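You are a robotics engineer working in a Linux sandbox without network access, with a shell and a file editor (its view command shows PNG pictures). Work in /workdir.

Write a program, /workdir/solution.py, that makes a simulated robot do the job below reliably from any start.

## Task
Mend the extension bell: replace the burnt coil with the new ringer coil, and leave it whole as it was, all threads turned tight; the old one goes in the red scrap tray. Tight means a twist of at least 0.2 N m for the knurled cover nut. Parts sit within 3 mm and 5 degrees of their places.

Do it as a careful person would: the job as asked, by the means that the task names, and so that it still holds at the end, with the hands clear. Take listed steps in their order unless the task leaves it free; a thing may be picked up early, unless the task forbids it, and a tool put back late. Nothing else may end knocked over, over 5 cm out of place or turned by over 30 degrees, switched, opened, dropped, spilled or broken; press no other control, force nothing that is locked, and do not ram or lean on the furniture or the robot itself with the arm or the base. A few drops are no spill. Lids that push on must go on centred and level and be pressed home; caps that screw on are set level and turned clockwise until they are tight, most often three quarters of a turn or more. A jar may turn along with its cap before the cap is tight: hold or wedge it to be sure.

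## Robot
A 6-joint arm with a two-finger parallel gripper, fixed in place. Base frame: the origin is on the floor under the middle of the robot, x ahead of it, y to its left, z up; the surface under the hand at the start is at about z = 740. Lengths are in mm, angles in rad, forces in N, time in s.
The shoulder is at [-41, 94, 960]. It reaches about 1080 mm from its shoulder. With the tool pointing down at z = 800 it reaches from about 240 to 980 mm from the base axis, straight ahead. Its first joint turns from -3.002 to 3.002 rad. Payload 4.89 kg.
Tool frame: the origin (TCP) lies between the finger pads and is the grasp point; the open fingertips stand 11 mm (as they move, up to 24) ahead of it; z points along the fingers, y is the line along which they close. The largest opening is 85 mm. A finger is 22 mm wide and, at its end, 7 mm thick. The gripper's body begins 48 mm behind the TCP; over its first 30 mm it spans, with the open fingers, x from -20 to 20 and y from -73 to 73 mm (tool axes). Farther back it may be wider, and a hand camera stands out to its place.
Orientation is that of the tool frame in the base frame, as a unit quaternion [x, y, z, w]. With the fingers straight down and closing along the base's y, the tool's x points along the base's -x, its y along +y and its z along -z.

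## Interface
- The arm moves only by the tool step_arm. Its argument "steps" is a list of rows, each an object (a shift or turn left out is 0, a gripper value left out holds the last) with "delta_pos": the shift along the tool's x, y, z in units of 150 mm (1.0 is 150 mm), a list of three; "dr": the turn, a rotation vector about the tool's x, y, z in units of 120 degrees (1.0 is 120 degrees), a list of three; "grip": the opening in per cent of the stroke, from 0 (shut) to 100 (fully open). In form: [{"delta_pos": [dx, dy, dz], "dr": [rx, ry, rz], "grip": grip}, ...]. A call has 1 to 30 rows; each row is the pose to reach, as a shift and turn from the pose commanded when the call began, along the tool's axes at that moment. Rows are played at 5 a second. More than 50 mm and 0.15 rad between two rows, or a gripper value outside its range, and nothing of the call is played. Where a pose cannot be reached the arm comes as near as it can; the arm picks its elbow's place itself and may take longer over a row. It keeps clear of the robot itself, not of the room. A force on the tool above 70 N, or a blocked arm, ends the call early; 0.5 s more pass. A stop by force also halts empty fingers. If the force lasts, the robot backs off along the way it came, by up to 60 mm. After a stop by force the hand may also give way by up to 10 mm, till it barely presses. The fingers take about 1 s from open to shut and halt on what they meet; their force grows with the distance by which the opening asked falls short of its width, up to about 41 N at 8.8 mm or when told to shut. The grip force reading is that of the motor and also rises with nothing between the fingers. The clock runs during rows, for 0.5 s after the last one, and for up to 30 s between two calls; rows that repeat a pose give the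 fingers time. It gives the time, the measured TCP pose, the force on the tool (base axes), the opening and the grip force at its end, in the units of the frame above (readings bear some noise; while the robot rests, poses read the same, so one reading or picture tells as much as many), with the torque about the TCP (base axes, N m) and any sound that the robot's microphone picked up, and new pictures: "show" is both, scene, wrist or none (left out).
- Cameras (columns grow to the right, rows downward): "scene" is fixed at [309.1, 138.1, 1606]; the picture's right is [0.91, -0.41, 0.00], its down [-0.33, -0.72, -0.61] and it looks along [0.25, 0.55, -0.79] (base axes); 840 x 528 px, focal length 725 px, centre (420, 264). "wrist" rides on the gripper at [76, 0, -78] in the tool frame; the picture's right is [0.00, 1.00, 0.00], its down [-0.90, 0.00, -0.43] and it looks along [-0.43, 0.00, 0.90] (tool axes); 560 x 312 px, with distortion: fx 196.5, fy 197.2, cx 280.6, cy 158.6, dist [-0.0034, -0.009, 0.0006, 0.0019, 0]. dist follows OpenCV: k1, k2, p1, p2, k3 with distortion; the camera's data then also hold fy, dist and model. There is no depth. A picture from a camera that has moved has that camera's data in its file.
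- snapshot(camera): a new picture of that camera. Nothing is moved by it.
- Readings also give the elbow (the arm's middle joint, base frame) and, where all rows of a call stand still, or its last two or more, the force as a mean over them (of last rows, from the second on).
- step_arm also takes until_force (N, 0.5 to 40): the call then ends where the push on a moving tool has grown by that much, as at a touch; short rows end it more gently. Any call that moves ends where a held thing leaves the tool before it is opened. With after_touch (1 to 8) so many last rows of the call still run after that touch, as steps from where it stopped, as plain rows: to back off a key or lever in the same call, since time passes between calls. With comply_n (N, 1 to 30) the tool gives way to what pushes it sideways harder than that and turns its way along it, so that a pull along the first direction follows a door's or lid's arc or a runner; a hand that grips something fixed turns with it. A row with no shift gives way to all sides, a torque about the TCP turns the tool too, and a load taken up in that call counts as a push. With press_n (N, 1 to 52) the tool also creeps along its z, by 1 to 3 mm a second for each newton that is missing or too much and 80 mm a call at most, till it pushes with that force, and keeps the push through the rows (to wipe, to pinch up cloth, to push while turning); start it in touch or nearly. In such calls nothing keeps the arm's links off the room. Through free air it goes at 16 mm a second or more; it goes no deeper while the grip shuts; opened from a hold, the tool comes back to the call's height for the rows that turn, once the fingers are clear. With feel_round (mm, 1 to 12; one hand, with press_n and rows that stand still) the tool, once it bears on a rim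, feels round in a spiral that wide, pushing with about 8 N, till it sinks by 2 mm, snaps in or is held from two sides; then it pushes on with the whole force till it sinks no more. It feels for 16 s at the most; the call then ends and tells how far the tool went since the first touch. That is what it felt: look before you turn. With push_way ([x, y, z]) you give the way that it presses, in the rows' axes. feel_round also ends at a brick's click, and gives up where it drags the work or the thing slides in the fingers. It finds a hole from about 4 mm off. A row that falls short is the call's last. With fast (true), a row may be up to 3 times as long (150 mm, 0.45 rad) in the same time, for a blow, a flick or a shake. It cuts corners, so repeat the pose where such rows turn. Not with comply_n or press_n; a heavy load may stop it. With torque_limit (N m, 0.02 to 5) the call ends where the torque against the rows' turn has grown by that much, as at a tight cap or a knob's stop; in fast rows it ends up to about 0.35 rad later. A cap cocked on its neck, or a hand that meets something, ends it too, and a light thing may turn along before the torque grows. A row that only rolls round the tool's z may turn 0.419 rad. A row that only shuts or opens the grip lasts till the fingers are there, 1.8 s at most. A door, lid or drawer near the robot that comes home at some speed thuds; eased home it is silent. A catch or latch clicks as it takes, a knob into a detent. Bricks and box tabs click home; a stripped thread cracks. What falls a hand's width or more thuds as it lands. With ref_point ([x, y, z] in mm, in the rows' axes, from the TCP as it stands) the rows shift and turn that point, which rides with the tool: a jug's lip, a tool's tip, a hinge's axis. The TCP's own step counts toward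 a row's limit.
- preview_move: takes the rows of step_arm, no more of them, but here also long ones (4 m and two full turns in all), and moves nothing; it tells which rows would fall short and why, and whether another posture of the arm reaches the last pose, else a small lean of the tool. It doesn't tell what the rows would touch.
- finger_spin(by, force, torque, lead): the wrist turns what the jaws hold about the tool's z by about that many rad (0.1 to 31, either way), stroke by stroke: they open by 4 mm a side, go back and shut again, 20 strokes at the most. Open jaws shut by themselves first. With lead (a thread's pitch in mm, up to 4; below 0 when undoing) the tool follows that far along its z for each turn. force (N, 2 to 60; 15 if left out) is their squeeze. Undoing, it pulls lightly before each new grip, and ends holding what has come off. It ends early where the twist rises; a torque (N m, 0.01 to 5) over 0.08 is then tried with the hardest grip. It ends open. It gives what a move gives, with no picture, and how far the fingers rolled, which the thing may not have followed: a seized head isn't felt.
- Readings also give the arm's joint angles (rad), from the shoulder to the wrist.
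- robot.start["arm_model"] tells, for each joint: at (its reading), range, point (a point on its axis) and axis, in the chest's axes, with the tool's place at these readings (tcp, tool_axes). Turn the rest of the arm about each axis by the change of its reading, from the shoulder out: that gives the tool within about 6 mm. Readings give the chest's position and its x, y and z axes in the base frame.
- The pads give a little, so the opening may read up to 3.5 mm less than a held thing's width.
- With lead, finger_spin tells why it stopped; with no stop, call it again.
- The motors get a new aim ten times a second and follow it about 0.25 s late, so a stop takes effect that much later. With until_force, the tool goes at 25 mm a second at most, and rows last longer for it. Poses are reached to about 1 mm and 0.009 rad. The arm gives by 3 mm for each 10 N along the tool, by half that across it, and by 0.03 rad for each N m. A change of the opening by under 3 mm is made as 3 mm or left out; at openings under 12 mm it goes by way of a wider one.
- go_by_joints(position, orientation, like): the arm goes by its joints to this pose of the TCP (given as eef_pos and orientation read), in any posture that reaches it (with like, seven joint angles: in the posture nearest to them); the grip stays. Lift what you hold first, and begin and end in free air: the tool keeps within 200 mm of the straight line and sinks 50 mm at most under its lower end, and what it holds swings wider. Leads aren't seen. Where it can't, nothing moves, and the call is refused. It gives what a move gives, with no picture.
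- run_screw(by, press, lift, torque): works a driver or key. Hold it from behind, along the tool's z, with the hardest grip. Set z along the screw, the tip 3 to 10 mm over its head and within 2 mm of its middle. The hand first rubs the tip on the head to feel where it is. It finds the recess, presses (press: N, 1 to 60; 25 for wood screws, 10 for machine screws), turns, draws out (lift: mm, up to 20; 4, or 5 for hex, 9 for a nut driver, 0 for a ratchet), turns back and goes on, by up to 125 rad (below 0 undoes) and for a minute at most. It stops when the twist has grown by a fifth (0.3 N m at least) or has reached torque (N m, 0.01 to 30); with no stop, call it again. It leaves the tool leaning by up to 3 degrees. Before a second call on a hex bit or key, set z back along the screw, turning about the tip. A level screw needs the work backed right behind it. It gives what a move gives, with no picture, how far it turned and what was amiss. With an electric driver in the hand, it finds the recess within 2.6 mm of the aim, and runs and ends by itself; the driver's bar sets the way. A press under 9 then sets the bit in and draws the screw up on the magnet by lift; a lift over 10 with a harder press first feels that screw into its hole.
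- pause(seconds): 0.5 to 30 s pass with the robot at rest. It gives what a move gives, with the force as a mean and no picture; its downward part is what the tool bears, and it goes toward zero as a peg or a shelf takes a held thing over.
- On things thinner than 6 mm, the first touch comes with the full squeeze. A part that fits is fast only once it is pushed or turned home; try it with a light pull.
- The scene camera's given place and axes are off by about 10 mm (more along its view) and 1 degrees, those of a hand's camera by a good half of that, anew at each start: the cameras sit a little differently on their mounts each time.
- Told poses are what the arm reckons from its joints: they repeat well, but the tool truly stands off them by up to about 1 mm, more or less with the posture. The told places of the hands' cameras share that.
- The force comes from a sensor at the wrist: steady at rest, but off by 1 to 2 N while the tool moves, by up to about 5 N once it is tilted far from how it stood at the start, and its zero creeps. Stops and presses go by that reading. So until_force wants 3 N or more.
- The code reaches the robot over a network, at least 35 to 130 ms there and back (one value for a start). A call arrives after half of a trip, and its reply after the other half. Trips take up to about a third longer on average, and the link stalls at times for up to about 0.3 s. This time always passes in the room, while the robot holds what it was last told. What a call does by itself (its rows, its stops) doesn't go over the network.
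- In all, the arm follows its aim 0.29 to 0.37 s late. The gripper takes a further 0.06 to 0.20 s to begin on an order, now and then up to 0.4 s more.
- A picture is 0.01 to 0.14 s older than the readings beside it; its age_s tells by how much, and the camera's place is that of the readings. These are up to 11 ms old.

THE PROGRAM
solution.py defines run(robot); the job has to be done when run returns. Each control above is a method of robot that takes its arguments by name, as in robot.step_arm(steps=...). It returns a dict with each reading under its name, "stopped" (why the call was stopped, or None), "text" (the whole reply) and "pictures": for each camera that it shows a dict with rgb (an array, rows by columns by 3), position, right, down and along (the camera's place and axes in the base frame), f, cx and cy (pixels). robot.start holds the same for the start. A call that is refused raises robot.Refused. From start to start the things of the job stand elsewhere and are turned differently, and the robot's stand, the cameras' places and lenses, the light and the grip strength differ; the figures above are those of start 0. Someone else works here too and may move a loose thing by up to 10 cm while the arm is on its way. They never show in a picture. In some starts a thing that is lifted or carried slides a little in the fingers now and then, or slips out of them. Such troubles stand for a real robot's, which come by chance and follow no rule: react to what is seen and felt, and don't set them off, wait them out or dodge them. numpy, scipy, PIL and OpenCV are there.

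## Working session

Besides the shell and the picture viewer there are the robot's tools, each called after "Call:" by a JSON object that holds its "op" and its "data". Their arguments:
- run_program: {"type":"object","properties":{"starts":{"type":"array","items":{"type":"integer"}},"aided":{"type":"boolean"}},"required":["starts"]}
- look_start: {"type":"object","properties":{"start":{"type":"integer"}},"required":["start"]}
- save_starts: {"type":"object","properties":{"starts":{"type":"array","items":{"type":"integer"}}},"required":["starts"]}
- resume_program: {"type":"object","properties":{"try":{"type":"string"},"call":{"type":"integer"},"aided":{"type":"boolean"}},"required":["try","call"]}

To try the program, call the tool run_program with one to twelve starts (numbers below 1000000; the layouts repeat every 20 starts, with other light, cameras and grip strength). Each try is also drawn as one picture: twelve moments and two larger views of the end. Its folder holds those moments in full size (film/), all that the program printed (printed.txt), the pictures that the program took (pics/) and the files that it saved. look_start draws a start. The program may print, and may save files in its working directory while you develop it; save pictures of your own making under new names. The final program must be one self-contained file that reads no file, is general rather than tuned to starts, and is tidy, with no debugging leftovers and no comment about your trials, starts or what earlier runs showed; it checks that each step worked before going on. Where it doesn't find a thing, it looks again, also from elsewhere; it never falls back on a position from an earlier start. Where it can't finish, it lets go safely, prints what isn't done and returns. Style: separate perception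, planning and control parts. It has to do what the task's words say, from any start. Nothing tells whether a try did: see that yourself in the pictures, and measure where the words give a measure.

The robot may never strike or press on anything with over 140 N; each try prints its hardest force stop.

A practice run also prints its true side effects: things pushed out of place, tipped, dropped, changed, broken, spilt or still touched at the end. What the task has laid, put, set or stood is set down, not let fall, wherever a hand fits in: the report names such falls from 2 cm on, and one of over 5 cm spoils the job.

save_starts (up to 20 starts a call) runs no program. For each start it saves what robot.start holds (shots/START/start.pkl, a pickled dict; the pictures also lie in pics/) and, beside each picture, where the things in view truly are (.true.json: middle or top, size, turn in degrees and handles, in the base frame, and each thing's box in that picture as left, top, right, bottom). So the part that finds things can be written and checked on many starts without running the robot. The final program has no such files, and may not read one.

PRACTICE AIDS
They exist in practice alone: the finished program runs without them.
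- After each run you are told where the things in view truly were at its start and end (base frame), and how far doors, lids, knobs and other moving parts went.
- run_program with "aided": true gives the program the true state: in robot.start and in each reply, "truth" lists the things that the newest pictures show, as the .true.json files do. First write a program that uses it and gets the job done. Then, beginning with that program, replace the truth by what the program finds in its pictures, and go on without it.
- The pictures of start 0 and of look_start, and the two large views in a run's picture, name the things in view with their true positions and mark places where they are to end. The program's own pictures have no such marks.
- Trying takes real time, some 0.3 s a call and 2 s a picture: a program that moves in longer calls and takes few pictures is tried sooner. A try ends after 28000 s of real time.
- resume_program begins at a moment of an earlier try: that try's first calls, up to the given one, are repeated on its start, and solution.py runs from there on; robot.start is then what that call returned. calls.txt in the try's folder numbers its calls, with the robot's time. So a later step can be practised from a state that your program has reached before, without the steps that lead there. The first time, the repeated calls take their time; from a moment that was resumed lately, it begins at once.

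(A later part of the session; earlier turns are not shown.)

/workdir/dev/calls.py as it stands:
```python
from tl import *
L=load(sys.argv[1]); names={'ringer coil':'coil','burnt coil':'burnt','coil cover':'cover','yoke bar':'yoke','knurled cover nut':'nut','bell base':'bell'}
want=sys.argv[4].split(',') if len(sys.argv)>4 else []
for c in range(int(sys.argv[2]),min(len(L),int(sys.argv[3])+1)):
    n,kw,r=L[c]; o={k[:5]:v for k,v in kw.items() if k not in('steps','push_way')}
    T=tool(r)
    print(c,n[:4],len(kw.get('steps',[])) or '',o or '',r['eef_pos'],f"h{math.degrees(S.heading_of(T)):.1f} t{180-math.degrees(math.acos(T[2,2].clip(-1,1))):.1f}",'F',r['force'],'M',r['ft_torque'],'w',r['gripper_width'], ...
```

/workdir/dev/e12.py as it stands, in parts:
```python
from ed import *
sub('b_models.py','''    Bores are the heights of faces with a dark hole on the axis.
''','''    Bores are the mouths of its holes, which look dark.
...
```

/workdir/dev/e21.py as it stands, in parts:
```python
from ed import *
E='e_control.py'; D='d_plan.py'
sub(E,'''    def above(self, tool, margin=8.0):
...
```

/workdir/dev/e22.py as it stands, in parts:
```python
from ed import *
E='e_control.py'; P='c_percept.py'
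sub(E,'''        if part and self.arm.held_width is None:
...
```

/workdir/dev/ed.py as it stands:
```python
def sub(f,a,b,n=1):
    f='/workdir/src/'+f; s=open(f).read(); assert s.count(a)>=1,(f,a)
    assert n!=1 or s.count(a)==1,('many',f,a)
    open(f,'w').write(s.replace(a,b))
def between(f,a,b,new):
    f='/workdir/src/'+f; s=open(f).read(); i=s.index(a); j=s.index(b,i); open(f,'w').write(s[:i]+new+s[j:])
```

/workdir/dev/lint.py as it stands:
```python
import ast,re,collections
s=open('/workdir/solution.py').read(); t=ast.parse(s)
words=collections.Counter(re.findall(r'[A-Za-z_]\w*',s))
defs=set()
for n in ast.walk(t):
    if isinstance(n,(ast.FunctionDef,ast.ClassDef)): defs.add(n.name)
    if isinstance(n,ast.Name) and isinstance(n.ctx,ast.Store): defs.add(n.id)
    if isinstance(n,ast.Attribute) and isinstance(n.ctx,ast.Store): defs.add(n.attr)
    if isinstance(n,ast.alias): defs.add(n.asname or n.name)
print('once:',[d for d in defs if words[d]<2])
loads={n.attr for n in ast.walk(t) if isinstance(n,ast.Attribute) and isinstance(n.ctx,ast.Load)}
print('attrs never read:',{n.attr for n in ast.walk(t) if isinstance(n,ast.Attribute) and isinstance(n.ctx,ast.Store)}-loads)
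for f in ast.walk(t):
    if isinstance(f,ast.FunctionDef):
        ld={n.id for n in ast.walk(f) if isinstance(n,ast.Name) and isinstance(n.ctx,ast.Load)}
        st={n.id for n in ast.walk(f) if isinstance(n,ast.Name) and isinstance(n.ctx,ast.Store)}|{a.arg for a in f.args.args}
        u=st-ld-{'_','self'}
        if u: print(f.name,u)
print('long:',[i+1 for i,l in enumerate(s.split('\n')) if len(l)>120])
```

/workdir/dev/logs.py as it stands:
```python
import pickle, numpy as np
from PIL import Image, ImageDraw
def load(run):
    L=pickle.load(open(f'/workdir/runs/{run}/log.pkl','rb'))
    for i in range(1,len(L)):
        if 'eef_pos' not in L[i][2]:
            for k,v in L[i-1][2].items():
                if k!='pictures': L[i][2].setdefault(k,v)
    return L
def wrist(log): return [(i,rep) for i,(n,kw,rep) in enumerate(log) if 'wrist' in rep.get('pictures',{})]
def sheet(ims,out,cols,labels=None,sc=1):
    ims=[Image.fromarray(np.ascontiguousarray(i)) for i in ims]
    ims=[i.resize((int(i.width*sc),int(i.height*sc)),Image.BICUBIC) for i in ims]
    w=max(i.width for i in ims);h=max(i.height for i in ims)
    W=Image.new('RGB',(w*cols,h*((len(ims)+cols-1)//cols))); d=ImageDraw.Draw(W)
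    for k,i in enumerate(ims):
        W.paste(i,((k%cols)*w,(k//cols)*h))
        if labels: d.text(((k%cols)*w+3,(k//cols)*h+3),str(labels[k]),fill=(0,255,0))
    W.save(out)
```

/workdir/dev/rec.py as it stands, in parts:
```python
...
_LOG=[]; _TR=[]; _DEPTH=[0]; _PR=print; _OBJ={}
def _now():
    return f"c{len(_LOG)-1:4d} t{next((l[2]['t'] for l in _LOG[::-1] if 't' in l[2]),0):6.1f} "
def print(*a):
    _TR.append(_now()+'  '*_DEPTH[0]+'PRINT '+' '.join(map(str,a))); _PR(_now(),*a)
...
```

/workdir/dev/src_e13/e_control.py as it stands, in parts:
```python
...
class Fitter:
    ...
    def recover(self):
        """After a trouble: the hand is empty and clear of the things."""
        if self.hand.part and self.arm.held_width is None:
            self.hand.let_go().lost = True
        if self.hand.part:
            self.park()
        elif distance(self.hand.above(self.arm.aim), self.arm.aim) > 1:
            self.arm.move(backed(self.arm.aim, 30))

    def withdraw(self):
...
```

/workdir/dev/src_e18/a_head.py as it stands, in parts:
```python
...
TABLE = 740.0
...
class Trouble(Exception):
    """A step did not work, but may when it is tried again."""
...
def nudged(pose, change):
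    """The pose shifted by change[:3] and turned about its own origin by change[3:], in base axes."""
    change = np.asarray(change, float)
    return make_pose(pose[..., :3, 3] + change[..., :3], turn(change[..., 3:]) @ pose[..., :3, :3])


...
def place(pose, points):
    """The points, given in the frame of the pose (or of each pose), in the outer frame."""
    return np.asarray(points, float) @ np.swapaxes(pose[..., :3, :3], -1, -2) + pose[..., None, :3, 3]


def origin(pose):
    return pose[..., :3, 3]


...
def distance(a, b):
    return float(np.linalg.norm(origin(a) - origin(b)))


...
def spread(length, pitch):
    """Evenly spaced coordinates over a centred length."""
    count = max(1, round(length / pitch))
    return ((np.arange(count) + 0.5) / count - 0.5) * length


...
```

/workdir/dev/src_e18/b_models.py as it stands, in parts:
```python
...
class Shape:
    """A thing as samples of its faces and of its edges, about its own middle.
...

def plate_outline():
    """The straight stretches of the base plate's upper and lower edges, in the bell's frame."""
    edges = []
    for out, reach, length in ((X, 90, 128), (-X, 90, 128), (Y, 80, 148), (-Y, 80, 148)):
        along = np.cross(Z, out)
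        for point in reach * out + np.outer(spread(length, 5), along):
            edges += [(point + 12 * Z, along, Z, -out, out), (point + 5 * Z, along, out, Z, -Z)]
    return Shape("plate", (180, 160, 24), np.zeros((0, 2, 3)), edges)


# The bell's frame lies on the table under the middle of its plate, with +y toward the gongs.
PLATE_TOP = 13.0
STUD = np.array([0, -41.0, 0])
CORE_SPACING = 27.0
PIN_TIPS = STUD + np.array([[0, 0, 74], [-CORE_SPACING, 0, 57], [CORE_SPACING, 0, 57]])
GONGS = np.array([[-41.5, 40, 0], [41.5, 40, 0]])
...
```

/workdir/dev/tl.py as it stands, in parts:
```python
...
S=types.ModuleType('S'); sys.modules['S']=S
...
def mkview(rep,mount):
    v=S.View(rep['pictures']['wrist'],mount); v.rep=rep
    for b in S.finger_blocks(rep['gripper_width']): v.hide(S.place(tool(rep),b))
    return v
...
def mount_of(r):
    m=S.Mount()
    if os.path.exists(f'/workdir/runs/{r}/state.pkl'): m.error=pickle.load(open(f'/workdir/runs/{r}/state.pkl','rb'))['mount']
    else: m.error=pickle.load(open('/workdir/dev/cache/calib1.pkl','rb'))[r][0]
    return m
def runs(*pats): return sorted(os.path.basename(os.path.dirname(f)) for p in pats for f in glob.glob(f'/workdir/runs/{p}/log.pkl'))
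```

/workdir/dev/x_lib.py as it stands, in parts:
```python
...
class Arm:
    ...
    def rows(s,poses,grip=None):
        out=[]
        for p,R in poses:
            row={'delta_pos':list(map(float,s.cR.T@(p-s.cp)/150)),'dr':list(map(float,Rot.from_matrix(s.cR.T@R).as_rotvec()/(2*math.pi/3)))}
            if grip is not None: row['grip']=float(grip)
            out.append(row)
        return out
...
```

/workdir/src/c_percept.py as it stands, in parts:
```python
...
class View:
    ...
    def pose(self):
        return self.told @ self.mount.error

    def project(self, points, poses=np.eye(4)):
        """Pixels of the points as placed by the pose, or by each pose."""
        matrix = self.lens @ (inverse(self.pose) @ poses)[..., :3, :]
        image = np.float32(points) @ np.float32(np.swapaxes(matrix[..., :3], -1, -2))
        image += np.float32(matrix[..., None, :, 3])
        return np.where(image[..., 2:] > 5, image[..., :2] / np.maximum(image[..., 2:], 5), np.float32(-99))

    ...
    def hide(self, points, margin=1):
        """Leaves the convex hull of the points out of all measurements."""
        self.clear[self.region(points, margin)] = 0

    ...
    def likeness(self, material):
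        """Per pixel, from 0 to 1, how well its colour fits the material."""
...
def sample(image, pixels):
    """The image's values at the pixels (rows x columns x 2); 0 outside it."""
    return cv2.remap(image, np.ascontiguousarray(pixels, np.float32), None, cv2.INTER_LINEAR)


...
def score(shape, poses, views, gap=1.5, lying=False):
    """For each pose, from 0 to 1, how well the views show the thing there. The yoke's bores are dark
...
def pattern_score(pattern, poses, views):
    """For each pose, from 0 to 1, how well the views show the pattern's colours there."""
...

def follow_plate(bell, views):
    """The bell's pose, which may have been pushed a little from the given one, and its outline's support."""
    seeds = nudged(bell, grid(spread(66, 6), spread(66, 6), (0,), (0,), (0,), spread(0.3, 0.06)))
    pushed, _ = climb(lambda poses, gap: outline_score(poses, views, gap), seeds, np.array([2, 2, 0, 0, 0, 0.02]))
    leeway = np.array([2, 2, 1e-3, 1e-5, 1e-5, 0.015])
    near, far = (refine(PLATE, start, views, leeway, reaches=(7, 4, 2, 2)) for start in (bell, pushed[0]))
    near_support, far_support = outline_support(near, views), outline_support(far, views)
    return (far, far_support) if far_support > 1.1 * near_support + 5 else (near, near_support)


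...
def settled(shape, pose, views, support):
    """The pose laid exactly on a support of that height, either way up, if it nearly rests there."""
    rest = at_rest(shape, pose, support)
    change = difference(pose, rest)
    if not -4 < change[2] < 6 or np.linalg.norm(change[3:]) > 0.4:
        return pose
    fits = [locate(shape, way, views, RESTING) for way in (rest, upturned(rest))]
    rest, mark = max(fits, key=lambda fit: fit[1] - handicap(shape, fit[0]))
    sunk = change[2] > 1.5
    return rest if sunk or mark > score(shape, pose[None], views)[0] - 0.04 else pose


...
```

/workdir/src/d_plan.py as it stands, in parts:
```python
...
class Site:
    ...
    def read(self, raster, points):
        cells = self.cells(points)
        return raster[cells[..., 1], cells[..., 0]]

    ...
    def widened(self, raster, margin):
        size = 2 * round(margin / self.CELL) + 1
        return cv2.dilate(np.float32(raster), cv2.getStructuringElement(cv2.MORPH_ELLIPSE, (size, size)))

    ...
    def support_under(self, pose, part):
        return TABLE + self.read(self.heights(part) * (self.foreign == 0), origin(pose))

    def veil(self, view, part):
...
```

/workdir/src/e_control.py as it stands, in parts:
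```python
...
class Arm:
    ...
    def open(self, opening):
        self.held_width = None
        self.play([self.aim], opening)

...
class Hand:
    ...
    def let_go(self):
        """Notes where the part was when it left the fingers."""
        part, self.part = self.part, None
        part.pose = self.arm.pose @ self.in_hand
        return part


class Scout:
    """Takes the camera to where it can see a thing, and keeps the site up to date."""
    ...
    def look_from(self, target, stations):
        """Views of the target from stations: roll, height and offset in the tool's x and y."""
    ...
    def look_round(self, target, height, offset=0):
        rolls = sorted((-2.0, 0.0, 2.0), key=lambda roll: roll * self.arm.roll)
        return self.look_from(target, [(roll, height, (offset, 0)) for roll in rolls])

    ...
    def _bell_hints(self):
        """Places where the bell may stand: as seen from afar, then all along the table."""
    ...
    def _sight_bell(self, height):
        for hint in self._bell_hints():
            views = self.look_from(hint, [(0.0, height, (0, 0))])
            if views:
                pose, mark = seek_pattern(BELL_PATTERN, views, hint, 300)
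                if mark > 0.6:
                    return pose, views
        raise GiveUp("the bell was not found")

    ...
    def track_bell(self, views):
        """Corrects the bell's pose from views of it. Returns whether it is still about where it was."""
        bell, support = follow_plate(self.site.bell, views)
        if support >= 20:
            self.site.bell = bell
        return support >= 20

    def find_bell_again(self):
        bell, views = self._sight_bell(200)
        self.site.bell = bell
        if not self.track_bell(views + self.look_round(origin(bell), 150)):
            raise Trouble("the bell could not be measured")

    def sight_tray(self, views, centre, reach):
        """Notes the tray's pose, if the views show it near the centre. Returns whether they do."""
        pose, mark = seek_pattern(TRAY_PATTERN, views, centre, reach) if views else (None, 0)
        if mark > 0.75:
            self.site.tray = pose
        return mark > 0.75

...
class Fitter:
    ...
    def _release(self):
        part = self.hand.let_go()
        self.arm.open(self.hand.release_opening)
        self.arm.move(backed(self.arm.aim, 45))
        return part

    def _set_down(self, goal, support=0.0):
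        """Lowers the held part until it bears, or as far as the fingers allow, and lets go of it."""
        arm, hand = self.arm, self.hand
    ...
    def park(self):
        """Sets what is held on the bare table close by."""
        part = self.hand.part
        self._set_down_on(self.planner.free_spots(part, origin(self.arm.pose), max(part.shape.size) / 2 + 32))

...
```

```bash
cd /workdir/dev; export OMP_NUM_THREADS=1 OPENBLAS_NUM_THREADS=1; cat > t36.py <<'E'
from tl import *
import re
SH={'steel25':S.NUT,'steel80':S.YOKE,'beige102':S.COVER,'copper28':S.COIL,'black28':S.BURNT_COIL}
out={}; rnd=np.random.default_rng(0)
def spill(p,vs):
    # share of plate-coloured samples just outside the outline, of table-coloured ones just inside: worst side
    worst=0
    for k,(out,reach,length) in enumerate(((S.X,90,128),(-S.X,90,128),(S.Y,80,148),(-S.Y,80,148))):
        line=reach*out+np.outer(S.spread(length,5),np.cross(S.Z,out))+12*S.Z; bad=seen=0
        for v in vs:
            for m,d in(('plate',14),('wood',-6)):
                px=v.project(line+d*out,p[None]); c=S.sample(v.clear,px); bad+=(c*S.sample(v.likeness(m),px)).sum(); seen+=c.sum()/2
        worst=max(worst,bad/max(seen,10))
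    return worst
for r in runs(*sys.argv[1:]):
    L=load(r); st=pickle.load(open(f'/workdir/runs/{r}/state.pkl','rb')); m=mount_of(r); B=st['bell']; T=open(f'/workdir/runs/{r}/trace.txt').read()
    if r[-3:] in('309','301'): continue
    held={int(x) for x in re.findall(r'check_load +-> v(\d+)',T)}
    for g in re.findall(r'track_bell +\(([v\d,]+)\)',T):
        cs=[int(x[1:]) for x in g.split(',')]; vs=[mkview(L[c][2],m) for c in cs]; k=f'free{min(3,len(cs))}'
        if cs[0] in held:
            n,p,_,_=[f for f in st['found'] if f[3]==cs][0]; vs[0].hide(S.place(p,SH[n].corners),4); k='cover' if n=='beige102' else 'free1'
        a=rnd.uniform(0,6.3); d=rnd.uniform(45,100)
        for kk,B2 in((k,B),(k+'x',S.nudged(B,(d*math.cos(a),d*math.sin(a),0,0,0,rnd.uniform(-.2,.2))))):
            p,s=S.follow_plate(B2,vs)
            if kk==k or S.distance(p,B)>2: out.setdefault(kk,[]).append((s/len(vs),S.pattern_score(S.BELL_PATTERN,p[None],vs)[0],spill(p,vs)))
for k,v in sorted(out.items()):
    v=np.array(v); q=[0,5,50,95,100]; print(k,len(v),'support',np.percentile(v[:,0],q).round(),'pattern',np.percentile(v[:,1],q),'spill',np.percentile(v[:,2],q))
E
python t36.py '028*' > /tmp/a.txt & python t36.py '027*' > /tmp/b.txt; wait; cat /tmp/a.txt /tmp/b.txt
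```

```text
cover 11 support [15. 16. 38. 42. 42.] pattern [0.89 0.9  0.91 0.94 0.95] spill [0.03 0.04 0.07 0.08 0.08]
coverx 11 support [ 0.  4. 13. 17. 17.] pattern [0.   0.   0.43 0.54 0.57] spill [0.4  0.42 1.   2.   2.  ]
free1 101 support [17. 25. 50. 64. 66.] pattern [0.71 0.71 0.96 1.   1.  ] spill [0.01 0.02 0.05 0.11 0.18]
free1x 99 support [ 0.  0. 17. 30. 33.] pattern [0.   0.   0.39 0.68 0.77] spill [0.18 0.23 0.98 1.45 2.  ]
free3 29 support [30. 38. 58. 75. 78.] pattern [0.65 0.83 0.92 0.98 0.98] spill [0.04 0.04 0.08 0.13 0.14]
free3x 26 support [ 0.  0. 17. 32. 37.] pattern [0.   0.   0.31 0.6  0.63] spill [0.33 0.57 1.02 1.16 1.21]
cover 12 support [31. 32. 37. 40. 41.] pattern [0.89 0.9  0.92 0.92 0.92] spill [0.02 0.02 0.04 0.06 0.06]
coverx 12 support [ 0.  0.  9. 16. 17.] pattern [0.   0.   0.35 0.61 0.67] spill [0.21 0.28 0.99 1.02 1.04]
free1 120 support [28. 33. 53. 66. 73.] pattern [0.7  0.72 0.97 1.   1.  ] spill [0.   0.01 0.05 0.09 0.1 ]
free1x 117 support [ 0.  0. 20. 31. 38.] pattern [0.   0.   0.42 0.64 0.82] spill [0.18 0.25 0.96 1.34 2.  ]
free3 30 support [40. 43. 62. 77. 83.] pattern [0.83 0.84 0.93 0.98 0.98] spill [0.03 0.04 0.07 0.11 0.14]
free3x 29 support [ 0.  1. 22. 31. 37.] pattern [0.   0.   0.42 0.56 0.57] spill [0.85 0.91 1.03 1.16 1.36]
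```

```bash
cd /workdir/dev; cat > e23.py <<'EOF'
from ed import *
E='e_control.py'; P='c_percept.py'; B='b_models.py'
sub(E,'''            self.hand.let_go()
            self.arm.open(min(self.arm.opening + 10, self.hand.release_opening))  # they may have shut on a pin
        elif part:
            self.park()
        if part:
            part.lost = True
''','''            self.hand.let_go().lost = True
            self.arm.open(min(self.arm.opening + 10, self.hand.release_opening))  # they may have shut on a pin
        elif part:
            self.park()
            part.lost = True
''')
between(E,'''        bell, support = follow_plate(self.site.bell, views)''','''    def sight_tray''','''        bell, support = follow_plate(self.site.bell, views)
        if support <= 8 * len(views) or outline_mismatch(bell, views) > 0.3:
            return False
        self.site.bell = bell
        return True

    def find_bell_again(self):
        self.site.bell, views = self._sight_bell(200)
        views += self.look_round(origin(self.site.bell), 150)
        self.site.bell, support = follow_plate(self.site.bell, views)
        if support <= 8 * len(views):
            raise Trouble("the bell could not be measured")

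''')
sub(E,'''        for hint in self._bell_hints():
            views = self.look_from(hint, [(0.0, height, (0, 0))])
''','''        sides = (-140, 140) if self.hand.part else (0,)  # a load hides what is straight below
        for hint in self._bell_hints():
            views = self.look_from(hint, [(0.0, height, (0, side)) for side in sides])
''')
sub(P,'''def follow_plate(bell, views):''','''def outline_mismatch(bell, views):
    """On the plate's worst side, the share of samples that show plate beyond its edge or table within it."""
    shares = []
    for out, points in PLATE_SIDES:
        wrong, seen = 0, 0
        for view, (material, beyond) in itertools.product(views, (("plate", 14), ("wood", -6))):
            pixels = view.project(points + beyond * out + 12 * Z, bell[None])
            clear = sample(view.clear, pixels)
            wrong, seen = wrong + (clear * sample(view.likeness(material), pixels)).sum(), seen + clear.sum() / 2
        shares.append(wrong / max(seen, 10))
    return max(shares)


def follow_plate(bell, views):''')
between(B,'''def plate_outline():''','''# The bell's frame lies''','''def plate_outline():
    """The straight stretches of the base plate's upper and lower edges, in the bell's frame."""
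    edges = []
    for out, points in PLATE_SIDES:
        along = np.cross(Z, out)
        for point in points:
            edges += [(point + 12 * Z, along, Z, -out, out), (point + 5 * Z, along, out, Z, -Z)]
    return Shape("plate", (180, 160, 24), np.zeros((0, 2, 3)), edges)


''')
sub(B,'''PLATE_TOP = 13.0
''','''PLATE_TOP = 13.0
PLATE_SIDES = [(out, reach * out + np.outer(spread(length, 5), np.cross(Z, out)))
               for out, reach, length in ((X, 90, 128), (-X, 90, 128), (Y, 80, 148), (-Y, 80, 148))]
''')
EOF
python e23.py; cd ..; dev/build.sh; python dev/lint.py; cat > dev/push.py <<'E'

# ---- practice only: pretends that the bell has been moved, and lets parts go while they are lifted off their pins ----
import random as _random
_RND=None; _DONE={}
def _meddle(robot,name,kw):
    global _RND
    _RND=_RND or _random.Random(str(robot.start['pictures']['wrist']['rgb'][100,:9].tolist()))
    sc=_OBJ['scout']; hand=sc.hand; part=hand.part
    if name=='step_arm' and part and hand.arm.held_width and kw.get('until_force')==12 and part.pose is None and _DONE.get(part.name,0)<1:
        _DONE[part.name]=1; rows=kw['steps']; k=_RND.randrange(1,min(9,len(rows)))
        rep=robot.step_arm(steps=rows[:k]); _LOG.append((name,dict(steps=rows[:k]),rep))
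        for g in (min(100,(hand.arm.held_width+8)/0.85),):
            rep=robot.step_arm(steps=[dict(grip=g)]); _LOG.append((name,dict(steps=[dict(grip=g)]),rep))
        rep=dict(robot.step_arm(steps=[dict(grip=0)])); _LOG.append((name,dict(steps=[dict(grip=0)]),rep))
        rep['stopped']='the held thing left the tool'; _OBJ.setdefault('drops',[]).append((part.name,len(_LOG)-1))
        return rep
    rep=getattr(robot,name)(**kw); _LOG.append((name,kw,rep)); return rep
_tb0=Scout.track_bell
def _track(s,views):
    key='bell'+(s.hand.part.name if s.hand.part else '')
    if _DONE.get(key,0)<1 and _RND.random()<(0.6 if s.hand.part else 0.25):
        _DONE[key]=1; a=_RND.uniform(0,6.3); d=_RND.choice((15,25,50,70))
        s.site.bell=nudged(s.site.bell,(d*math.cos(a),d*math.sin(a),0,0,0,_RND.uniform(-.12,.12))); print('Trouble: bell belief shifted',d,key)
    return _tb0(s,views)
Scout.track_bell=_track
def print(*a):
    _TR.append(_now()+'  '*_DEPTH[0]+'PRINT '+' '.join(map(str,a)))
    if not str(a[0]).startswith(('Trouble','The nut')): _PR(_now(),*a)
E
dev/build.sh dev/rec.py dev/push.py; cat > dev/sum.sh <<'E'
#!/bin/bash
# sum.sh PREFIX: what each run printed, counted
for d in /workdir/runs/$1*; do echo -n "${d##*_start}: "; grep -o 'PRINT.*' $d/trace.txt | sed 's/PRINT //; s/Trouble: //; s/The bell is mended./OK/; s/it slipped out of the fingers/slip/' | sort | uniq -c | tr '\n' ';' | tr -s ' '; echo " refind $(grep -c find_bell_again $d/trace.txt)"; done
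E
chmod +x dev/sum.sh
```

```text
2118 solution.py
once: ['run']
attrs never read: set()
long: []
2219 solution.py
```

Call:
{"op": "run_program", "data": {"starts": [404,409,401,413], "aided": true}}

```text
start 404: the program ran to its end; ended at 863 s after 453 calls; force stops 0; side effects: none; picture: runs/029_start404/film.png
truly, at the start (base frame, mm): bell base middle [714.0, 485.0, 777.0], turned -75.0 degrees; ringer coil middle [653.0, 706.0, 756.0], turned 83.0 degrees; coil cover middle [675.0, 474.0, 777.0], turned -75.0 degrees; knurled cover nut middle [675.0, 474.0, 810.0], turned -75.0 degrees; red scrap tray top [735.0, 285.0, 744.0], turned -93.0 degrees; case cover middle [685.0, 20.0, 778.0], turned -88.0 degrees; distribution case middle [680.0, -235.0, 789.0], turned -90.0 degrees; scrap tray middle [735.0, 285.0, 752.0], turned -93.0 degrees
truly, at the end (base frame, mm): bell base middle [714.0, 485.0, 777.0], turned -75.0 degrees; coil cover middle [675.0, 474.0, 777.0], turned -75.0 degrees; knurled cover nut middle [675.0, 474.0, 810.0], turned -117.0 degrees; burnt coil middle [735.0, 285.0, 760.0], turned -80.0 degrees; red scrap tray top [735.0, 285.0, 744.0], turned -93.0 degrees; scrap tray middle [735.0, 285.0, 752.0], turned -93.0 degrees; bell leaflet middle [947.0, 486.0, 873.0], turned -91.0 degrees
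c 452 t 858.1  The bell is mended.

start 409: the program ran to its end; ended at 929 s after 476 calls; force stops 0; side effects: none; picture: runs/029_start409/film.png
truly, at the start (base frame, mm): bell base middle [586.0, 609.0, 777.0], turned -113.0 degrees; ringer coil middle [572.0, 460.0, 756.0], turned -11.0 degrees; coil cover middle [548.0, 625.0, 777.0], turned -113.0 degrees; knurled cover nut middle [548.0, 625.0, 810.0], turned -113.0 degrees; red scrap tray top [635.0, 335.0, 744.0], turned -93.0 degrees; case cover middle [585.0, 70.0, 778.0], turned -88.0 degrees; scrap tray middle [635.0, 335.0, 752.0], turned -93.0 degrees; distribution case middle [580.0, -185.0, 789.0], turned -90.0 degrees
truly, at the end (base frame, mm): bell base middle [586.0, 609.0, 777.0], turned -113.0 degrees; coil cover middle [548.0, 625.0, 777.0], turned -112.0 degrees; knurled cover nut middle [548.0, 625.0, 810.0], turned 87.0 degrees; burnt coil middle [634.0, 333.0, 760.0], turned -116.0 degrees; red scrap tray top [635.0, 335.0, 744.0], turned -93.0 degrees; bell leaflet middle [865.0, 545.0, 873.0], turned -96.0 degrees; scrap tray middle [635.0, 335.0, 752.0], turned -93.0 degrees
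c 475 t 924.4  The bell is mended.

start 401: the program ran to its end; ended at 789 s after 409 calls; force stops 0; side effects: none; picture: runs/029_start401/film.png
truly, at the start (base frame, mm): bell base middle [467.0, 508.0, 777.0], turned -125.0 degrees; ringer coil middle [727.0, 458.0, 756.0], turned 26.0 degrees; coil cover middle [434.0, 532.0, 777.0], turned -125.0 degrees; knurled cover nut middle [434.0, 532.0, 810.0], turned -125.0 degrees; red scrap tray top [685.0, 335.0, 744.0], turned -93.0 degrees
truly, at the end (base frame, mm): bell base middle [467.0, 508.0, 777.0], turned -125.0 degrees; coil cover middle [434.0, 531.0, 777.0], turned -125.0 degrees; knurled cover nut middle [434.0, 531.0, 810.0], turned -138.0 degrees; burnt coil middle [684.0, 333.0, 760.0], turned -119.0 degrees; red scrap tray top [685.0, 335.0, 744.0], turned -93.0 degrees; scrap tray middle [685.0, 335.0, 752.0], turned -93.0 degrees
c 408 t 783.5  The bell is mended.

start 413: the program ran to its end; ended at 890 s after 459 calls; force stops 0; side effects: none; picture: runs/029_start413/film.png
truly, at the start (base frame, mm): bell base middle [567.0, 620.0, 777.0], turned -44.0 degrees; ringer coil middle [570.0, 811.0, 756.0], turned -107.0 degrees; coil cover middle [538.0, 591.0, 777.0], turned -44.0 degrees; knurled cover nut middle [538.0, 591.0, 810.0], turned -44.0 degrees; red scrap tray top [735.0, 335.0, 744.0], turned -93.0 degrees
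truly, at the end (base frame, mm): bell base middle [567.0, 620.0, 777.0], turned -44.0 degrees; coil cover middle [539.0, 591.0, 777.0], turned -44.0 degrees; knurled cover nut middle [538.0, 590.0, 810.0], turned 156.0 degrees; burnt coil middle [733.0, 335.0, 760.0], turned -39.0 degrees; red scrap tray top [735.0, 335.0, 744.0], turned -93.0 degrees; scrap tray middle [735.0, 335.0, 752.0], turned -93.0 degrees; bell leaflet middle [926.0, 526.0, 873.0], turned -92.0 degrees
c 458 t 885.1  The bell is mended.
```

```bash
cd /workdir; dev/sum.sh 029
```

```text
401:  1 OK; 1 The nut is tight at 0.38 N m.; 1 bell belief shifted 25 bellcoil cover; 1 bell belief shifted 70 bell; 1 bell belief shifted 70 bellyoke bar; 4 slip.; 1 the part is caught.; refind 2
404:  1 OK; 1 The nut is tight at 0.44 N m.; 1 bell belief shifted 15 bellcoil cover; 1 bell belief shifted 50 bell; 1 bell belief shifted 50 bellcover nut; 1 bell belief shifted 70 bellyoke bar; 4 slip.; 1 the yoke bar has been moved.; refind 1
409:  1 OK; 1 The nut is tight at 0.35 N m.; 1 bell belief shifted 25 bellnew coil; 1 bell belief shifted 50 bell; 1 bell belief shifted 50 bellcoil cover; 4 slip.; 1 the burnt coil is not where it was.; 1 the new coil is not where it was.; refind 0
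413:  1 OK; 1 The nut is tight at 0.38 N m.; 1 bell belief shifted 25 bellnew coil; 1 bell belief shifted 50 bell; 1 bell belief shifted 50 bellyoke bar; 4 slip.; 1 the coil cover is not where it was.; refind 2
```

```bash
cd /workdir/dev; export OMP_NUM_THREADS=1 OPENBLAS_NUM_THREADS=1; f=../runs/029_start401/trace.txt; n=$(grep -n 'PRINT.*caught' $f | cut -d: -f1); sed -n "$((n-24)),$((n+1))p" $f | grep -v -e ' seek ' -e settled -e square_| cut -c1-150 | tr -s ' '; c=$(sed -n ${n}p $f | cut -c2-5); python calls.py 029_start401 $((c-5)) $((c+3)) nut,cover,yoke,burnt | cut -c1-220; f=../runs/029_start409/trace.txt; n=$(grep -n 'PRINT.*burnt coil is not' $f | cut -d: -f1); sed -n "$((n-9)),$((n))p" $f | cut -c1-150 | tr -s ' '
```

```text
c 104 t 168.8 track_bell (v100,v102,v104) -> False
c 104 t 168.8 find_bell_again 
c 106 t 173.6 seek_pattern bell (v106) [410.45 547.46 740. ] 300 -> (<470.8 506.3 740.0 h-125.6 t0.0>,0.90)
c 112 t 186.6 _look_closely cover nut <434.8 532.3 816.1 h-122.5 t9.3> (v100,v102,v104) -> (<432.8 535.9 822.0 h63.8 t180.0>,0.75)
c 118 t 203.1 locate steel25 <434.9 531.5 822.0 h-116.2 t0.0> (v114,v116,v118) -> (<432.0 528.2 822.0 h-116.2 t0.0>,0.47)
c 118 t 203.1 locate steel25 <434.9 531.5 822.0 h-116.2 t180.0> (v114,v116,v118) -> (<432.8 535.9 822.0 h-116.2 t180.0>,0.43)
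c 118 t 203.1 right_way_up steel25 <432.8 535.9 822.0 h-116.2 t180.0> (v114,v116,v118) -> <432.8 535.9 822.0 h-116.2 t180.0>
c 118 t 203.1 _take_or_improve cover nut True !! Trouble the part is caught
c 118 t 203.1 regrasp cover nut -> (G(w26 o42 c0.62 <5.5 -0.0 19.8 h149.6 t45.0> up[-0.71 -0. -0.71]),<369.9 676.7 765.4 h161.3 t135.0>,[ 0.7
c 118 t 203.1 _grasp cover nut G(w26 o42 c0.62 <5.5 -0.0 19.8 h149.6 t45.0> up[-0.71 -0. -0.71])
c 119 t 212.4 confirm cover nut -> <432.8 535.9 822.0 h63.8 t180.0>
c 120 t 212.4 locate steel25 <432.8 535.9 822.0 h63.8 t180.0> (v120) -> (<429.7 527.8 822.0 h63.8 t180.0>,0.33)
c 120 t 212.4 locate steel25 <432.8 535.9 822.0 h63.8 t180.0> (v120) -> (<426.2 525.4 822.0 h63.8 t180.0>,0.41)
c 121 t 213.9 feel <425.2 529.2 839.9 h-138.7 t135.0> 5 -> False
c 123 t 217.1 locate steel25 <432.8 535.9 822.0 h63.8 t180.0> (v123) -> (<430.6 528.6 822.0 h63.8 t180.0>,0.53)
c 123 t 217.1 grip 25.80 -> True
c 124 t 218.9 _lift !! Trouble the part is caught
c 124 t 218.9 feel <425.3 529.3 857.0 h-138.7 t135.0> 12 -> True
c 125 t 220.3 feel <425.3 529.3 839.9 h-138.7 t135.0> -> False
c 126 t 221.2 _release -> cover nut
c 128 t 223.8 PRINT Trouble: the part is caught.
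c 128 t 223.8 recover 
123 snap  {'camer': 'wrist'} [425.7, 529.5, 840.1] h-138.6 t45.1 F [0.1, 0.0, -1.4] M [0.06, -0.05, 0.03] w 42.0   [('cover', [434.0, 532.0, 777.0], -125.0, 0), ('nut', [434.0, 532.0, 816.0], 168.0, 0)]
124 step 1  [428.0, 526.7, 840.9] h-138.6 t45.0 F [8.6, -8.2, 0.2] M [-0.03, -0.05, -0.03] w 25.6   
125 step 6 {'until': 12} [428.1, 526.8, 840.9] h-138.7 t44.9 F [-0.5, -0.7, -1.1] M [0.11, 0.07, 0.04] w 25.6 row 4: the force on the tool changed by  
126 step 1 {'until': 4.0} [428.1, 526.8, 840.9] h-138.7 t44.9 F [0.7, -0.1, 1.2] M [0.11, 0.07, 0.05] w 25.6   
127 step 1  [428.1, 527.1, 839.7] h-138.7 t44.9 F [1.1, -0.1, -0.7] M [0.05, 0.1, 0.1] w 42.4   
128 step 3  [402.9, 506.3, 871.4] h-138.7 t44.9 F [0.9, 0.1, -1.9] M [0.09, 0.0, 0.07] w 42.4   
129 step 21  [436.8, 532.2, 895.2] h119.9 t0.6 F [-0.2, 0.1, -1.0] M [0.01, -0.04, 0.01] w 84.8   
130 snap  {'camer': 'wrist'} [436.8, 532.2, 895.2] h119.9 t0.6 F [-0.2, 0.1, -1.0] M [0.01, -0.04, 0.01] w 84.8   [('cover', [434.0, 532.0, 777.0], -125.0, 0), ('nut', [434.0, 532.0, 816.0], 171.0, 0)]
131 step 17  [436.1, 532.0, 895.5] h-125.3 t0.3 F [-0.1, 0.1, -0.9] M [0.02, -0.01, 0.01] w 84.8   
c 269 t 514.5 take burnt coil !! Trouble the burnt coil is not where it was
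c 269 t 514.5 _take_or_improve burnt coil False !! Trouble the burnt coil is not where it was
c 269 t 514.5 square_grasp burnt coil -> G(w28 o44 c0.25 <0.0 0.0 19.3 h-22.5 t180.0> up[-0. 0. -1.])
c 269 t 514.5 _grasp burnt coil G(w28 o44 c0.25 <0.0 0.0 19.3 h-22.5 t180.0> up[-0. 0. -1.]) !! Trouble the burnt coil is not where it was
c 271 t 520.2 confirm burnt coil !! Trouble the burnt coil is not where it was
c 272 t 520.2 PRINT Trouble: bell belief shifted 50 bell
c 272 t 520.2 track_bell (v272) -> False
c 272 t 520.2 locate black28 <520.2 557.3 772.0 h-116.2 t0.0> (v272) -> (<525.7 556.4 772.0 h-116.2 t0.0>,0.11)
c 272 t 520.2 locate black28 <520.2 557.3 772.0 h-116.2 t0.0> (v272) -> (<527.1 562.7 772.0 h-116.2 t0.0>,0.12)
c 272 t 520.2 PRINT Trouble: the burnt coil is not where it was.
```

```bash
cd /workdir/dev; cat > e24.py <<'EOF'
from ed import *
P='c_percept.py'; D='d_plan.py'
sub(P,'''    sunk = change[2] > 1.5
    return rest if sunk or mark > score(shape, pose[None], views)[0] - 0.04 else pose
''','''    sunk = change[2] > 1.5
    return rest if mark > score(shape, pose[None], views)[0] - (0.2 if sunk else 0.04) else pose
''')
sub(D,'''        return TABLE + self.read(self.heights(part) * (self.foreign == 0), origin(pose))
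''','''        """The height of what lies under the pose, pins aside."""
        heights = self.heights(part) * (self.foreign == 0)
        return TABLE + self.read(self.widened(-self.widened(-heights, 6), 6), origin(pose))
''')
EOF
python e24.py; cd ..; dev/build.sh; python dev/lint.py; dev/build.sh dev/rec.py
```

```text
2120 solution.py
once: ['run']
attrs never read: set()
long: []
2193 solution.py
```

Call:
{"op": "run_program", "data": {"starts": [309,301,311,312,313,314,315,316,317,318,319,324], "aided": false}}

```text
start 309: the program ran to its end; ended at 503 s after 273 calls; force stops 0; side effects: none; picture: runs/030_start309/film.png
truly, at the start (base frame, mm): bell base middle [586.0, 609.0, 777.0], turned -113.0 degrees; ringer coil middle [572.0, 460.0, 756.0], turned -11.0 degrees; coil cover middle [548.0, 625.0, 777.0], turned -113.0 degrees; knurled cover nut middle [548.0, 625.0, 810.0], turned -113.0 degrees; red scrap tray top [635.0, 335.0, 744.0], turned -93.0 degrees; scrap tray middle [635.0, 335.0, 752.0], turned -93.0 degrees
truly, at the end (base frame, mm): bell base middle [586.0, 609.0, 777.0], turned -113.0 degrees; coil cover middle [548.0, 624.0, 777.0], turned -112.0 degrees; knurled cover nut middle [548.0, 625.0, 810.0], turned -145.0 degrees; burnt coil middle [634.0, 333.0, 760.0], turned -113.0 degrees; red scrap tray top [635.0, 335.0, 744.0], turned -93.0 degrees; bell leaflet middle [865.0, 545.0, 873.0], turned -96.0 degrees; scrap tray middle [635.0, 335.0, 752.0], turned -93.0 degrees
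c 272 t 497.8  The nut is tight at 0.42 N m.
c 272 t 497.8  The bell is mended.

start 301: the program ran to its end; ended at 802 s after 380 calls; force stops 0; side effects: none; picture: runs/030_start301/film.png
truly, at the start (base frame, mm): bell base middle [467.0, 508.0, 777.0], turned -125.0 degrees; ringer coil middle [727.0, 459.0, 756.0], turned 26.0 degrees; coil cover middle [434.0, 532.0, 777.0], turned -125.0 degrees; knurled cover nut middle [434.0, 532.0, 810.0], turned -125.0 degrees; red scrap tray top [685.0, 335.0, 744.0], turned -93.0 degrees; scrap tray middle [685.0, 335.0, 752.0], turned -93.0 degrees; case cover middle [635.0, 70.0, 778.0], turned -88.0 degrees
truly, at the end (base frame, mm): bell base middle [467.0, 508.0, 777.0], turned -125.0 degrees; coil cover middle [434.0, 532.0, 777.0], turned -125.0 degrees; knurled cover nut middle [434.0, 532.0, 810.0], turned -150.0 degrees; burnt coil middle [685.0, 334.0, 760.0], turned -122.0 degrees; red scrap tray top [685.0, 335.0, 744.0], turned -93.0 degrees; scrap tray middle [685.0, 335.0, 752.0], turned -93.0 degrees
c 107 t 191.7  Trouble: it slipped out of the fingers.
c 248 t 536.5  Trouble: it slipped out of the fingers.
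c 379 t 797.0  The nut is tight at 0.47 N m.
c 379 t 797.0  The bell is mended.

start 311: the program ran to its end; ended at 542 s after 295 calls; force stops 0; side effects: none; picture: runs/030_start311/film.png
truly, at the start (base frame, mm): bell base middle [401.0, -428.0, 777.0], turned -83.0 degrees; ringer coil middle [738.0, -400.0, 756.0], turned 80.0 degrees; coil cover middle [361.0, -434.0, 777.0], turned -83.0 degrees; knurled cover nut middle [360.0, -434.0, 810.0], turned -83.0 degrees; red scrap tray top [332.0, -707.0, 744.0], turned -138.0 degrees
truly, at the end (base frame, mm): bell base middle [401.0, -428.0, 777.0], turned -83.0 degrees; coil cover middle [360.0, -434.0, 777.0], turned -83.0 degrees; knurled cover nut middle [360.0, -434.0, 810.0], turned 69.0 degrees; burnt coil middle [330.0, -706.0, 760.0], turned -73.0 degrees; red scrap tray top [332.0, -707.0, 744.0], turned -138.0 degrees; scrap tray middle [332.0, -707.0, 752.0], turned -138.0 degrees; bell leaflet middle [583.0, -692.0, 873.0], turned -136.0 degrees
c 134 t 240.1  Trouble: it slipped out of the fingers.
c 294 t 537.7  The nut is tight at 0.40 N m.
c 294 t 537.7  The bell is mended.

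start 312: the program ran to its end; ended at 525 s after 278 calls; force stops 0; side effects: none; picture: runs/030_start312/film.png
truly, at the start (base frame, mm): bell base middle [446.0, 492.0, 777.0], turned -51.0 degrees; ringer coil middle [675.0, 474.0, 756.0], turned 72.0 degrees; coil cover middle [414.0, 467.0, 777.0], turned -51.0 degrees; knurled cover nut middle [414.0, 467.0, 810.0], turned -51.0 degrees; red scrap tray top [635.0, 235.0, 744.0], turned -93.0 degrees; case cover middle [585.0, -30.0, 778.0], turned -88.0 degrees; scrap tray middle [635.0, 235.0, 752.0], turned -93.0 degrees; distribution case middle [580.0, -285.0, 789.0], turned -90.0 degrees
truly, at the end (base frame, mm): bell base middle [446.0, 492.0, 777.0], turned -51.0 degrees; coil cover middle [414.0, 467.0, 777.0], turned -50.0 degrees; knurled cover nut middle [414.0, 466.0, 810.0], turned -79.0 degrees; burnt coil middle [635.0, 234.0, 760.0], turned -51.0 degrees; red scrap tray top [635.0, 235.0, 744.0], turned -93.0 degrees; scrap tray middle [635.0, 235.0, 752.0], turned -93.0 degrees
c 277 t 519.3  The nut is tight at 0.40 N m.
c 277 t 519.3  The bell is mended.

start 313: the program ran to its end; ended at 593 s after 308 calls; force stops 0; side effects: none; picture: runs/030_start313/film.png
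truly, at the start (base frame, mm): bell base middle [567.0, 620.0, 777.0], turned -44.0 degrees; ringer coil middle [570.0, 811.0, 756.0], turned -107.0 degrees; coil cover middle [538.0, 591.0, 777.0], turned -44.0 degrees; knurled cover nut middle [538.0, 591.0, 810.0], turned -44.0 degrees; red scrap tray top [735.0, 335.0, 744.0], turned -93.0 degrees
truly, at the end (base frame, mm): bell base middle [567.0, 620.0, 777.0], turned -44.0 degrees; coil cover middle [538.0, 590.0, 777.0], turned -44.0 degrees; knurled cover nut middle [538.0, 591.0, 810.0], turned 140.0 degrees; burnt coil middle [734.0, 335.0, 760.0], turned -43.0 degrees; red scrap tray top [735.0, 335.0, 744.0], turned -93.0 degrees; scrap tray middle [735.0, 335.0, 752.0], turned -93.0 degrees; bell leaflet middle [926.0, 526.0, 873.0], turned -92.0 degrees
c 191 t 361.1  Trouble: it slipped out of the fingers.
c 307 t 588.1  The nut is tight at 0.40 N m.
c 307 t 588.1  The bell is mended.

start 314: the program ran to its end; ended at 505 s after 279 calls; force stops 0; side effects: none; picture: runs/030_start314/film.png
truly, at the start (base frame, mm): bell base middle [521.0, 458.0, 777.0], turned -125.0 degrees; ringer coil middle [362.0, 663.0, 756.0], turned -30.0 degrees; coil cover middle [487.0, 482.0, 777.0], turned -125.0 degrees; knurled cover nut middle [487.0, 482.0, 810.0], turned -125.0 degrees; red scrap tray top [635.0, 235.0, 744.0], turned -93.0 degrees; scrap tray middle [635.0, 235.0, 752.0], turned -93.0 degrees; case cover middle [585.0, -30.0, 778.0], turned -88.0 degrees; bell leaflet middle [806.0, 544.0, 873.0], turned -75.0 degrees
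truly, at the end (base frame, mm): bell base middle [521.0, 458.0, 777.0], turned -125.0 degrees; coil cover middle [487.0, 482.0, 777.0], turned -125.0 degrees; knurled cover nut middle [487.0, 482.0, 810.0], turned -129.0 degrees; burnt coil middle [636.0, 235.0, 760.0], turned -125.0 degrees; red scrap tray top [635.0, 235.0, 744.0], turned -93.0 degrees; bell leaflet middle [806.0, 544.0, 873.0], turned -75.0 degrees; scrap tray middle [635.0, 235.0, 752.0], turned -93.0 degrees
c 278 t 500.5  The nut is tight at 0.34 N m.
c 278 t 500.5  The bell is mended.

start 315: the program ran to its end; ended at 538 s after 298 calls; force stops 0; side effects: none; picture: runs/030_start315/film.png
truly, at the start (base frame, mm): bell base middle [508.0, 222.0, 777.0], turned -86.0 degrees; ringer coil middle [491.0, 495.0, 756.0], turned 146.0 degrees; coil cover middle [467.0, 220.0, 777.0], turned -86.0 degrees; knurled cover nut middle [467.0, 220.0, 810.0], turned -86.0 degrees; red scrap tray top [735.0, 135.0, 744.0], turned -93.0 degrees
truly, at the end (base frame, mm): bell base middle [508.0, 222.0, 777.0], turned -86.0 degrees; coil cover middle [467.0, 219.0, 777.0], turned -86.0 degrees; knurled cover nut middle [467.0, 220.0, 810.0], turned -127.0 degrees; burnt coil middle [735.0, 135.0, 760.0], turned -94.0 degrees; red scrap tray top [735.0, 135.0, 744.0], turned -93.0 degrees; scrap tray middle [735.0, 135.0, 752.0], turned -93.0 degrees
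c 137 t 233.0  Trouble: it slipped out of the fingers.
c 297 t 533.0  The nut is tight at 0.38 N m.
c 297 t 533.0  The bell is mended.

start 316: the program ran to its end; ended at 540 s after 283 calls; force stops 0; side effects: none; picture: runs/030_start316/film.png
truly, at the start (base frame, mm): bell base middle [567.0, 500.0, 777.0], turned -130.0 degrees; ringer coil middle [669.0, 704.0, 756.0], turned -23.0 degrees; coil cover middle [535.0, 526.0, 777.0], turned -130.0 degrees; knurled cover nut middle [535.0, 526.0, 810.0], turned -130.0 degrees; red scrap tray top [635.0, 285.0, 744.0], turned -93.0 degrees
truly, at the end (base frame, mm): bell base middle [567.0, 500.0, 777.0], turned -130.0 degrees; coil cover middle [536.0, 526.0, 777.0], turned -130.0 degrees; knurled cover nut middle [535.0, 526.0, 810.0], turned -159.0 degrees; burnt coil middle [635.0, 283.0, 760.0], turned -130.0 degrees; red scrap tray top [635.0, 285.0, 744.0], turned -93.0 degrees; scrap tray middle [635.0, 285.0, 752.0], turned -93.0 degrees; bell leaflet middle [848.0, 613.0, 873.0], turned -82.0 degrees
c 282 t 535.2  The nut is tight at 0.39 N m.
c 282 t 535.2  The bell is mended.

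start 317: the program ran to its end; ended at 497 s after 276 calls; force stops 0; side effects: none; picture: runs/030_start317/film.png
truly, at the start (base frame, mm): bell base middle [420.0, 705.0, 777.0], turned -81.0 degrees; ringer coil middle [555.0, 622.0, 756.0], turned 39.0 degrees; coil cover middle [379.0, 699.0, 777.0], turned -81.0 degrees; knurled cover nut middle [379.0, 699.0, 810.0], turned -81.0 degrees; red scrap tray top [635.0, 435.0, 744.0], turned -93.0 degrees; scrap tray middle [635.0, 435.0, 752.0], turned -93.0 degrees; case cover middle [585.0, 170.0, 778.0], turned -88.0 degrees
truly, at the end (base frame, mm): bell base middle [419.0, 705.0, 777.0], turned -81.0 degrees; coil cover middle [379.0, 698.0, 777.0], turned -80.0 degrees; knurled cover nut middle [379.0, 698.0, 810.0], turned -105.0 degrees; burnt coil middle [634.0, 435.0, 760.0], turned -81.0 degrees; red scrap tray top [635.0, 435.0, 744.0], turned -93.0 degrees; scrap tray middle [635.0, 435.0, 752.0], turned -93.0 degrees
c 275 t 491.7  The nut is tight at 0.34 N m.
c 275 t 491.7  The bell is mended.

start 318: the program ran to its end; ended at 483 s after 279 calls; force stops 0; side effects: none; picture: runs/030_start318/film.png
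truly, at the start (base frame, mm): bell base middle [630.0, -29.0, 777.0], turned -48.0 degrees; ringer coil middle [641.0, 202.0, 756.0], turned -1.0 degrees; coil cover middle [600.0, -56.0, 777.0], turned -48.0 degrees; knurled cover nut middle [600.0, -56.0, 810.0], turned -48.0 degrees; red scrap tray top [685.0, -315.0, 744.0], turned -93.0 degrees
truly, at the end (base frame, mm): bell base middle [630.0, -29.0, 777.0], turned -48.0 degrees; coil cover middle [599.0, -56.0, 777.0], turned -48.0 degrees; knurled cover nut middle [599.0, -56.0, 810.0], turned 108.0 degrees; burnt coil middle [687.0, -316.0, 760.0], turned -48.0 degrees; red scrap tray top [685.0, -315.0, 744.0], turned -93.0 degrees; bell leaflet middle [879.0, 39.0, 873.0], turned -93.0 degrees; scrap tray middle [685.0, -315.0, 752.0], turned -93.0 degrees
c 278 t 477.9  The nut is tight at 0.35 N m.
c 278 t 477.9  The bell is mended.

start 319: the program ran to its end; ended at 555 s after 299 calls; force stops 0; side effects: none; picture: runs/030_start319/film.png
truly, at the start (base frame, mm): bell base middle [509.0, -279.0, 777.0], turned -38.0 degrees; ringer coil middle [615.0, -15.0, 756.0], turned -2.0 degrees; coil cover middle [484.0, -311.0, 777.0], turned -38.0 degrees; knurled cover nut middle [484.0, -311.0, 810.0], turned -38.0 degrees; red scrap tray top [785.0, -415.0, 744.0], turned -93.0 degrees
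truly, at the end (base frame, mm): bell base middle [509.0, -279.0, 777.0], turned -38.0 degrees; coil cover middle [483.0, -311.0, 777.0], turned -38.0 degrees; knurled cover nut middle [484.0, -311.0, 810.0], turned -76.0 degrees; burnt coil middle [785.0, -415.0, 760.0], turned -38.0 degrees; red scrap tray top [785.0, -415.0, 744.0], turned -93.0 degrees; scrap tray middle [785.0, -415.0, 752.0], turned -93.0 degrees
c 195 t 347.7  Trouble: the cover nut has been moved.
c 298 t 549.5  The nut is tight at 0.38 N m.
c 298 t 549.5  The bell is mended.

start 324: the program ran to its end; ended at 518 s after 287 calls; force stops 0; side effects: none; picture: runs/030_start324/film.png
truly, at the start (base frame, mm): bell base middle [714.0, 485.0, 777.0], turned -75.0 degrees; ringer coil middle [652.0, 706.0, 756.0], turned 83.0 degrees; coil cover middle [675.0, 474.0, 777.0], turned -75.0 degrees; knurled cover nut middle [674.0, 474.0, 810.0], turned -75.0 degrees; red scrap tray top [735.0, 285.0, 744.0], turned -93.0 degrees; case cover middle [685.0, 20.0, 778.0], turned -88.0 degrees; scrap tray middle [735.0, 285.0, 752.0], turned -93.0 degrees
truly, at the end (base frame, mm): bell base middle [714.0, 485.0, 777.0], turned -75.0 degrees; coil cover middle [675.0, 474.0, 777.0], turned -74.0 degrees; knurled cover nut middle [674.0, 474.0, 810.0], turned -84.0 degrees; burnt coil middle [735.0, 282.0, 760.0], turned -75.0 degrees; red scrap tray top [735.0, 285.0, 744.0], turned -93.0 degrees; scrap tray middle [735.0, 285.0, 752.0], turned -93.0 degrees; bell leaflet middle [946.0, 486.0, 873.0], turned -91.0 degrees
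c 286 t 512.6  The nut is tight at 0.40 N m.
c 286 t 512.6  The bell is mended.
```

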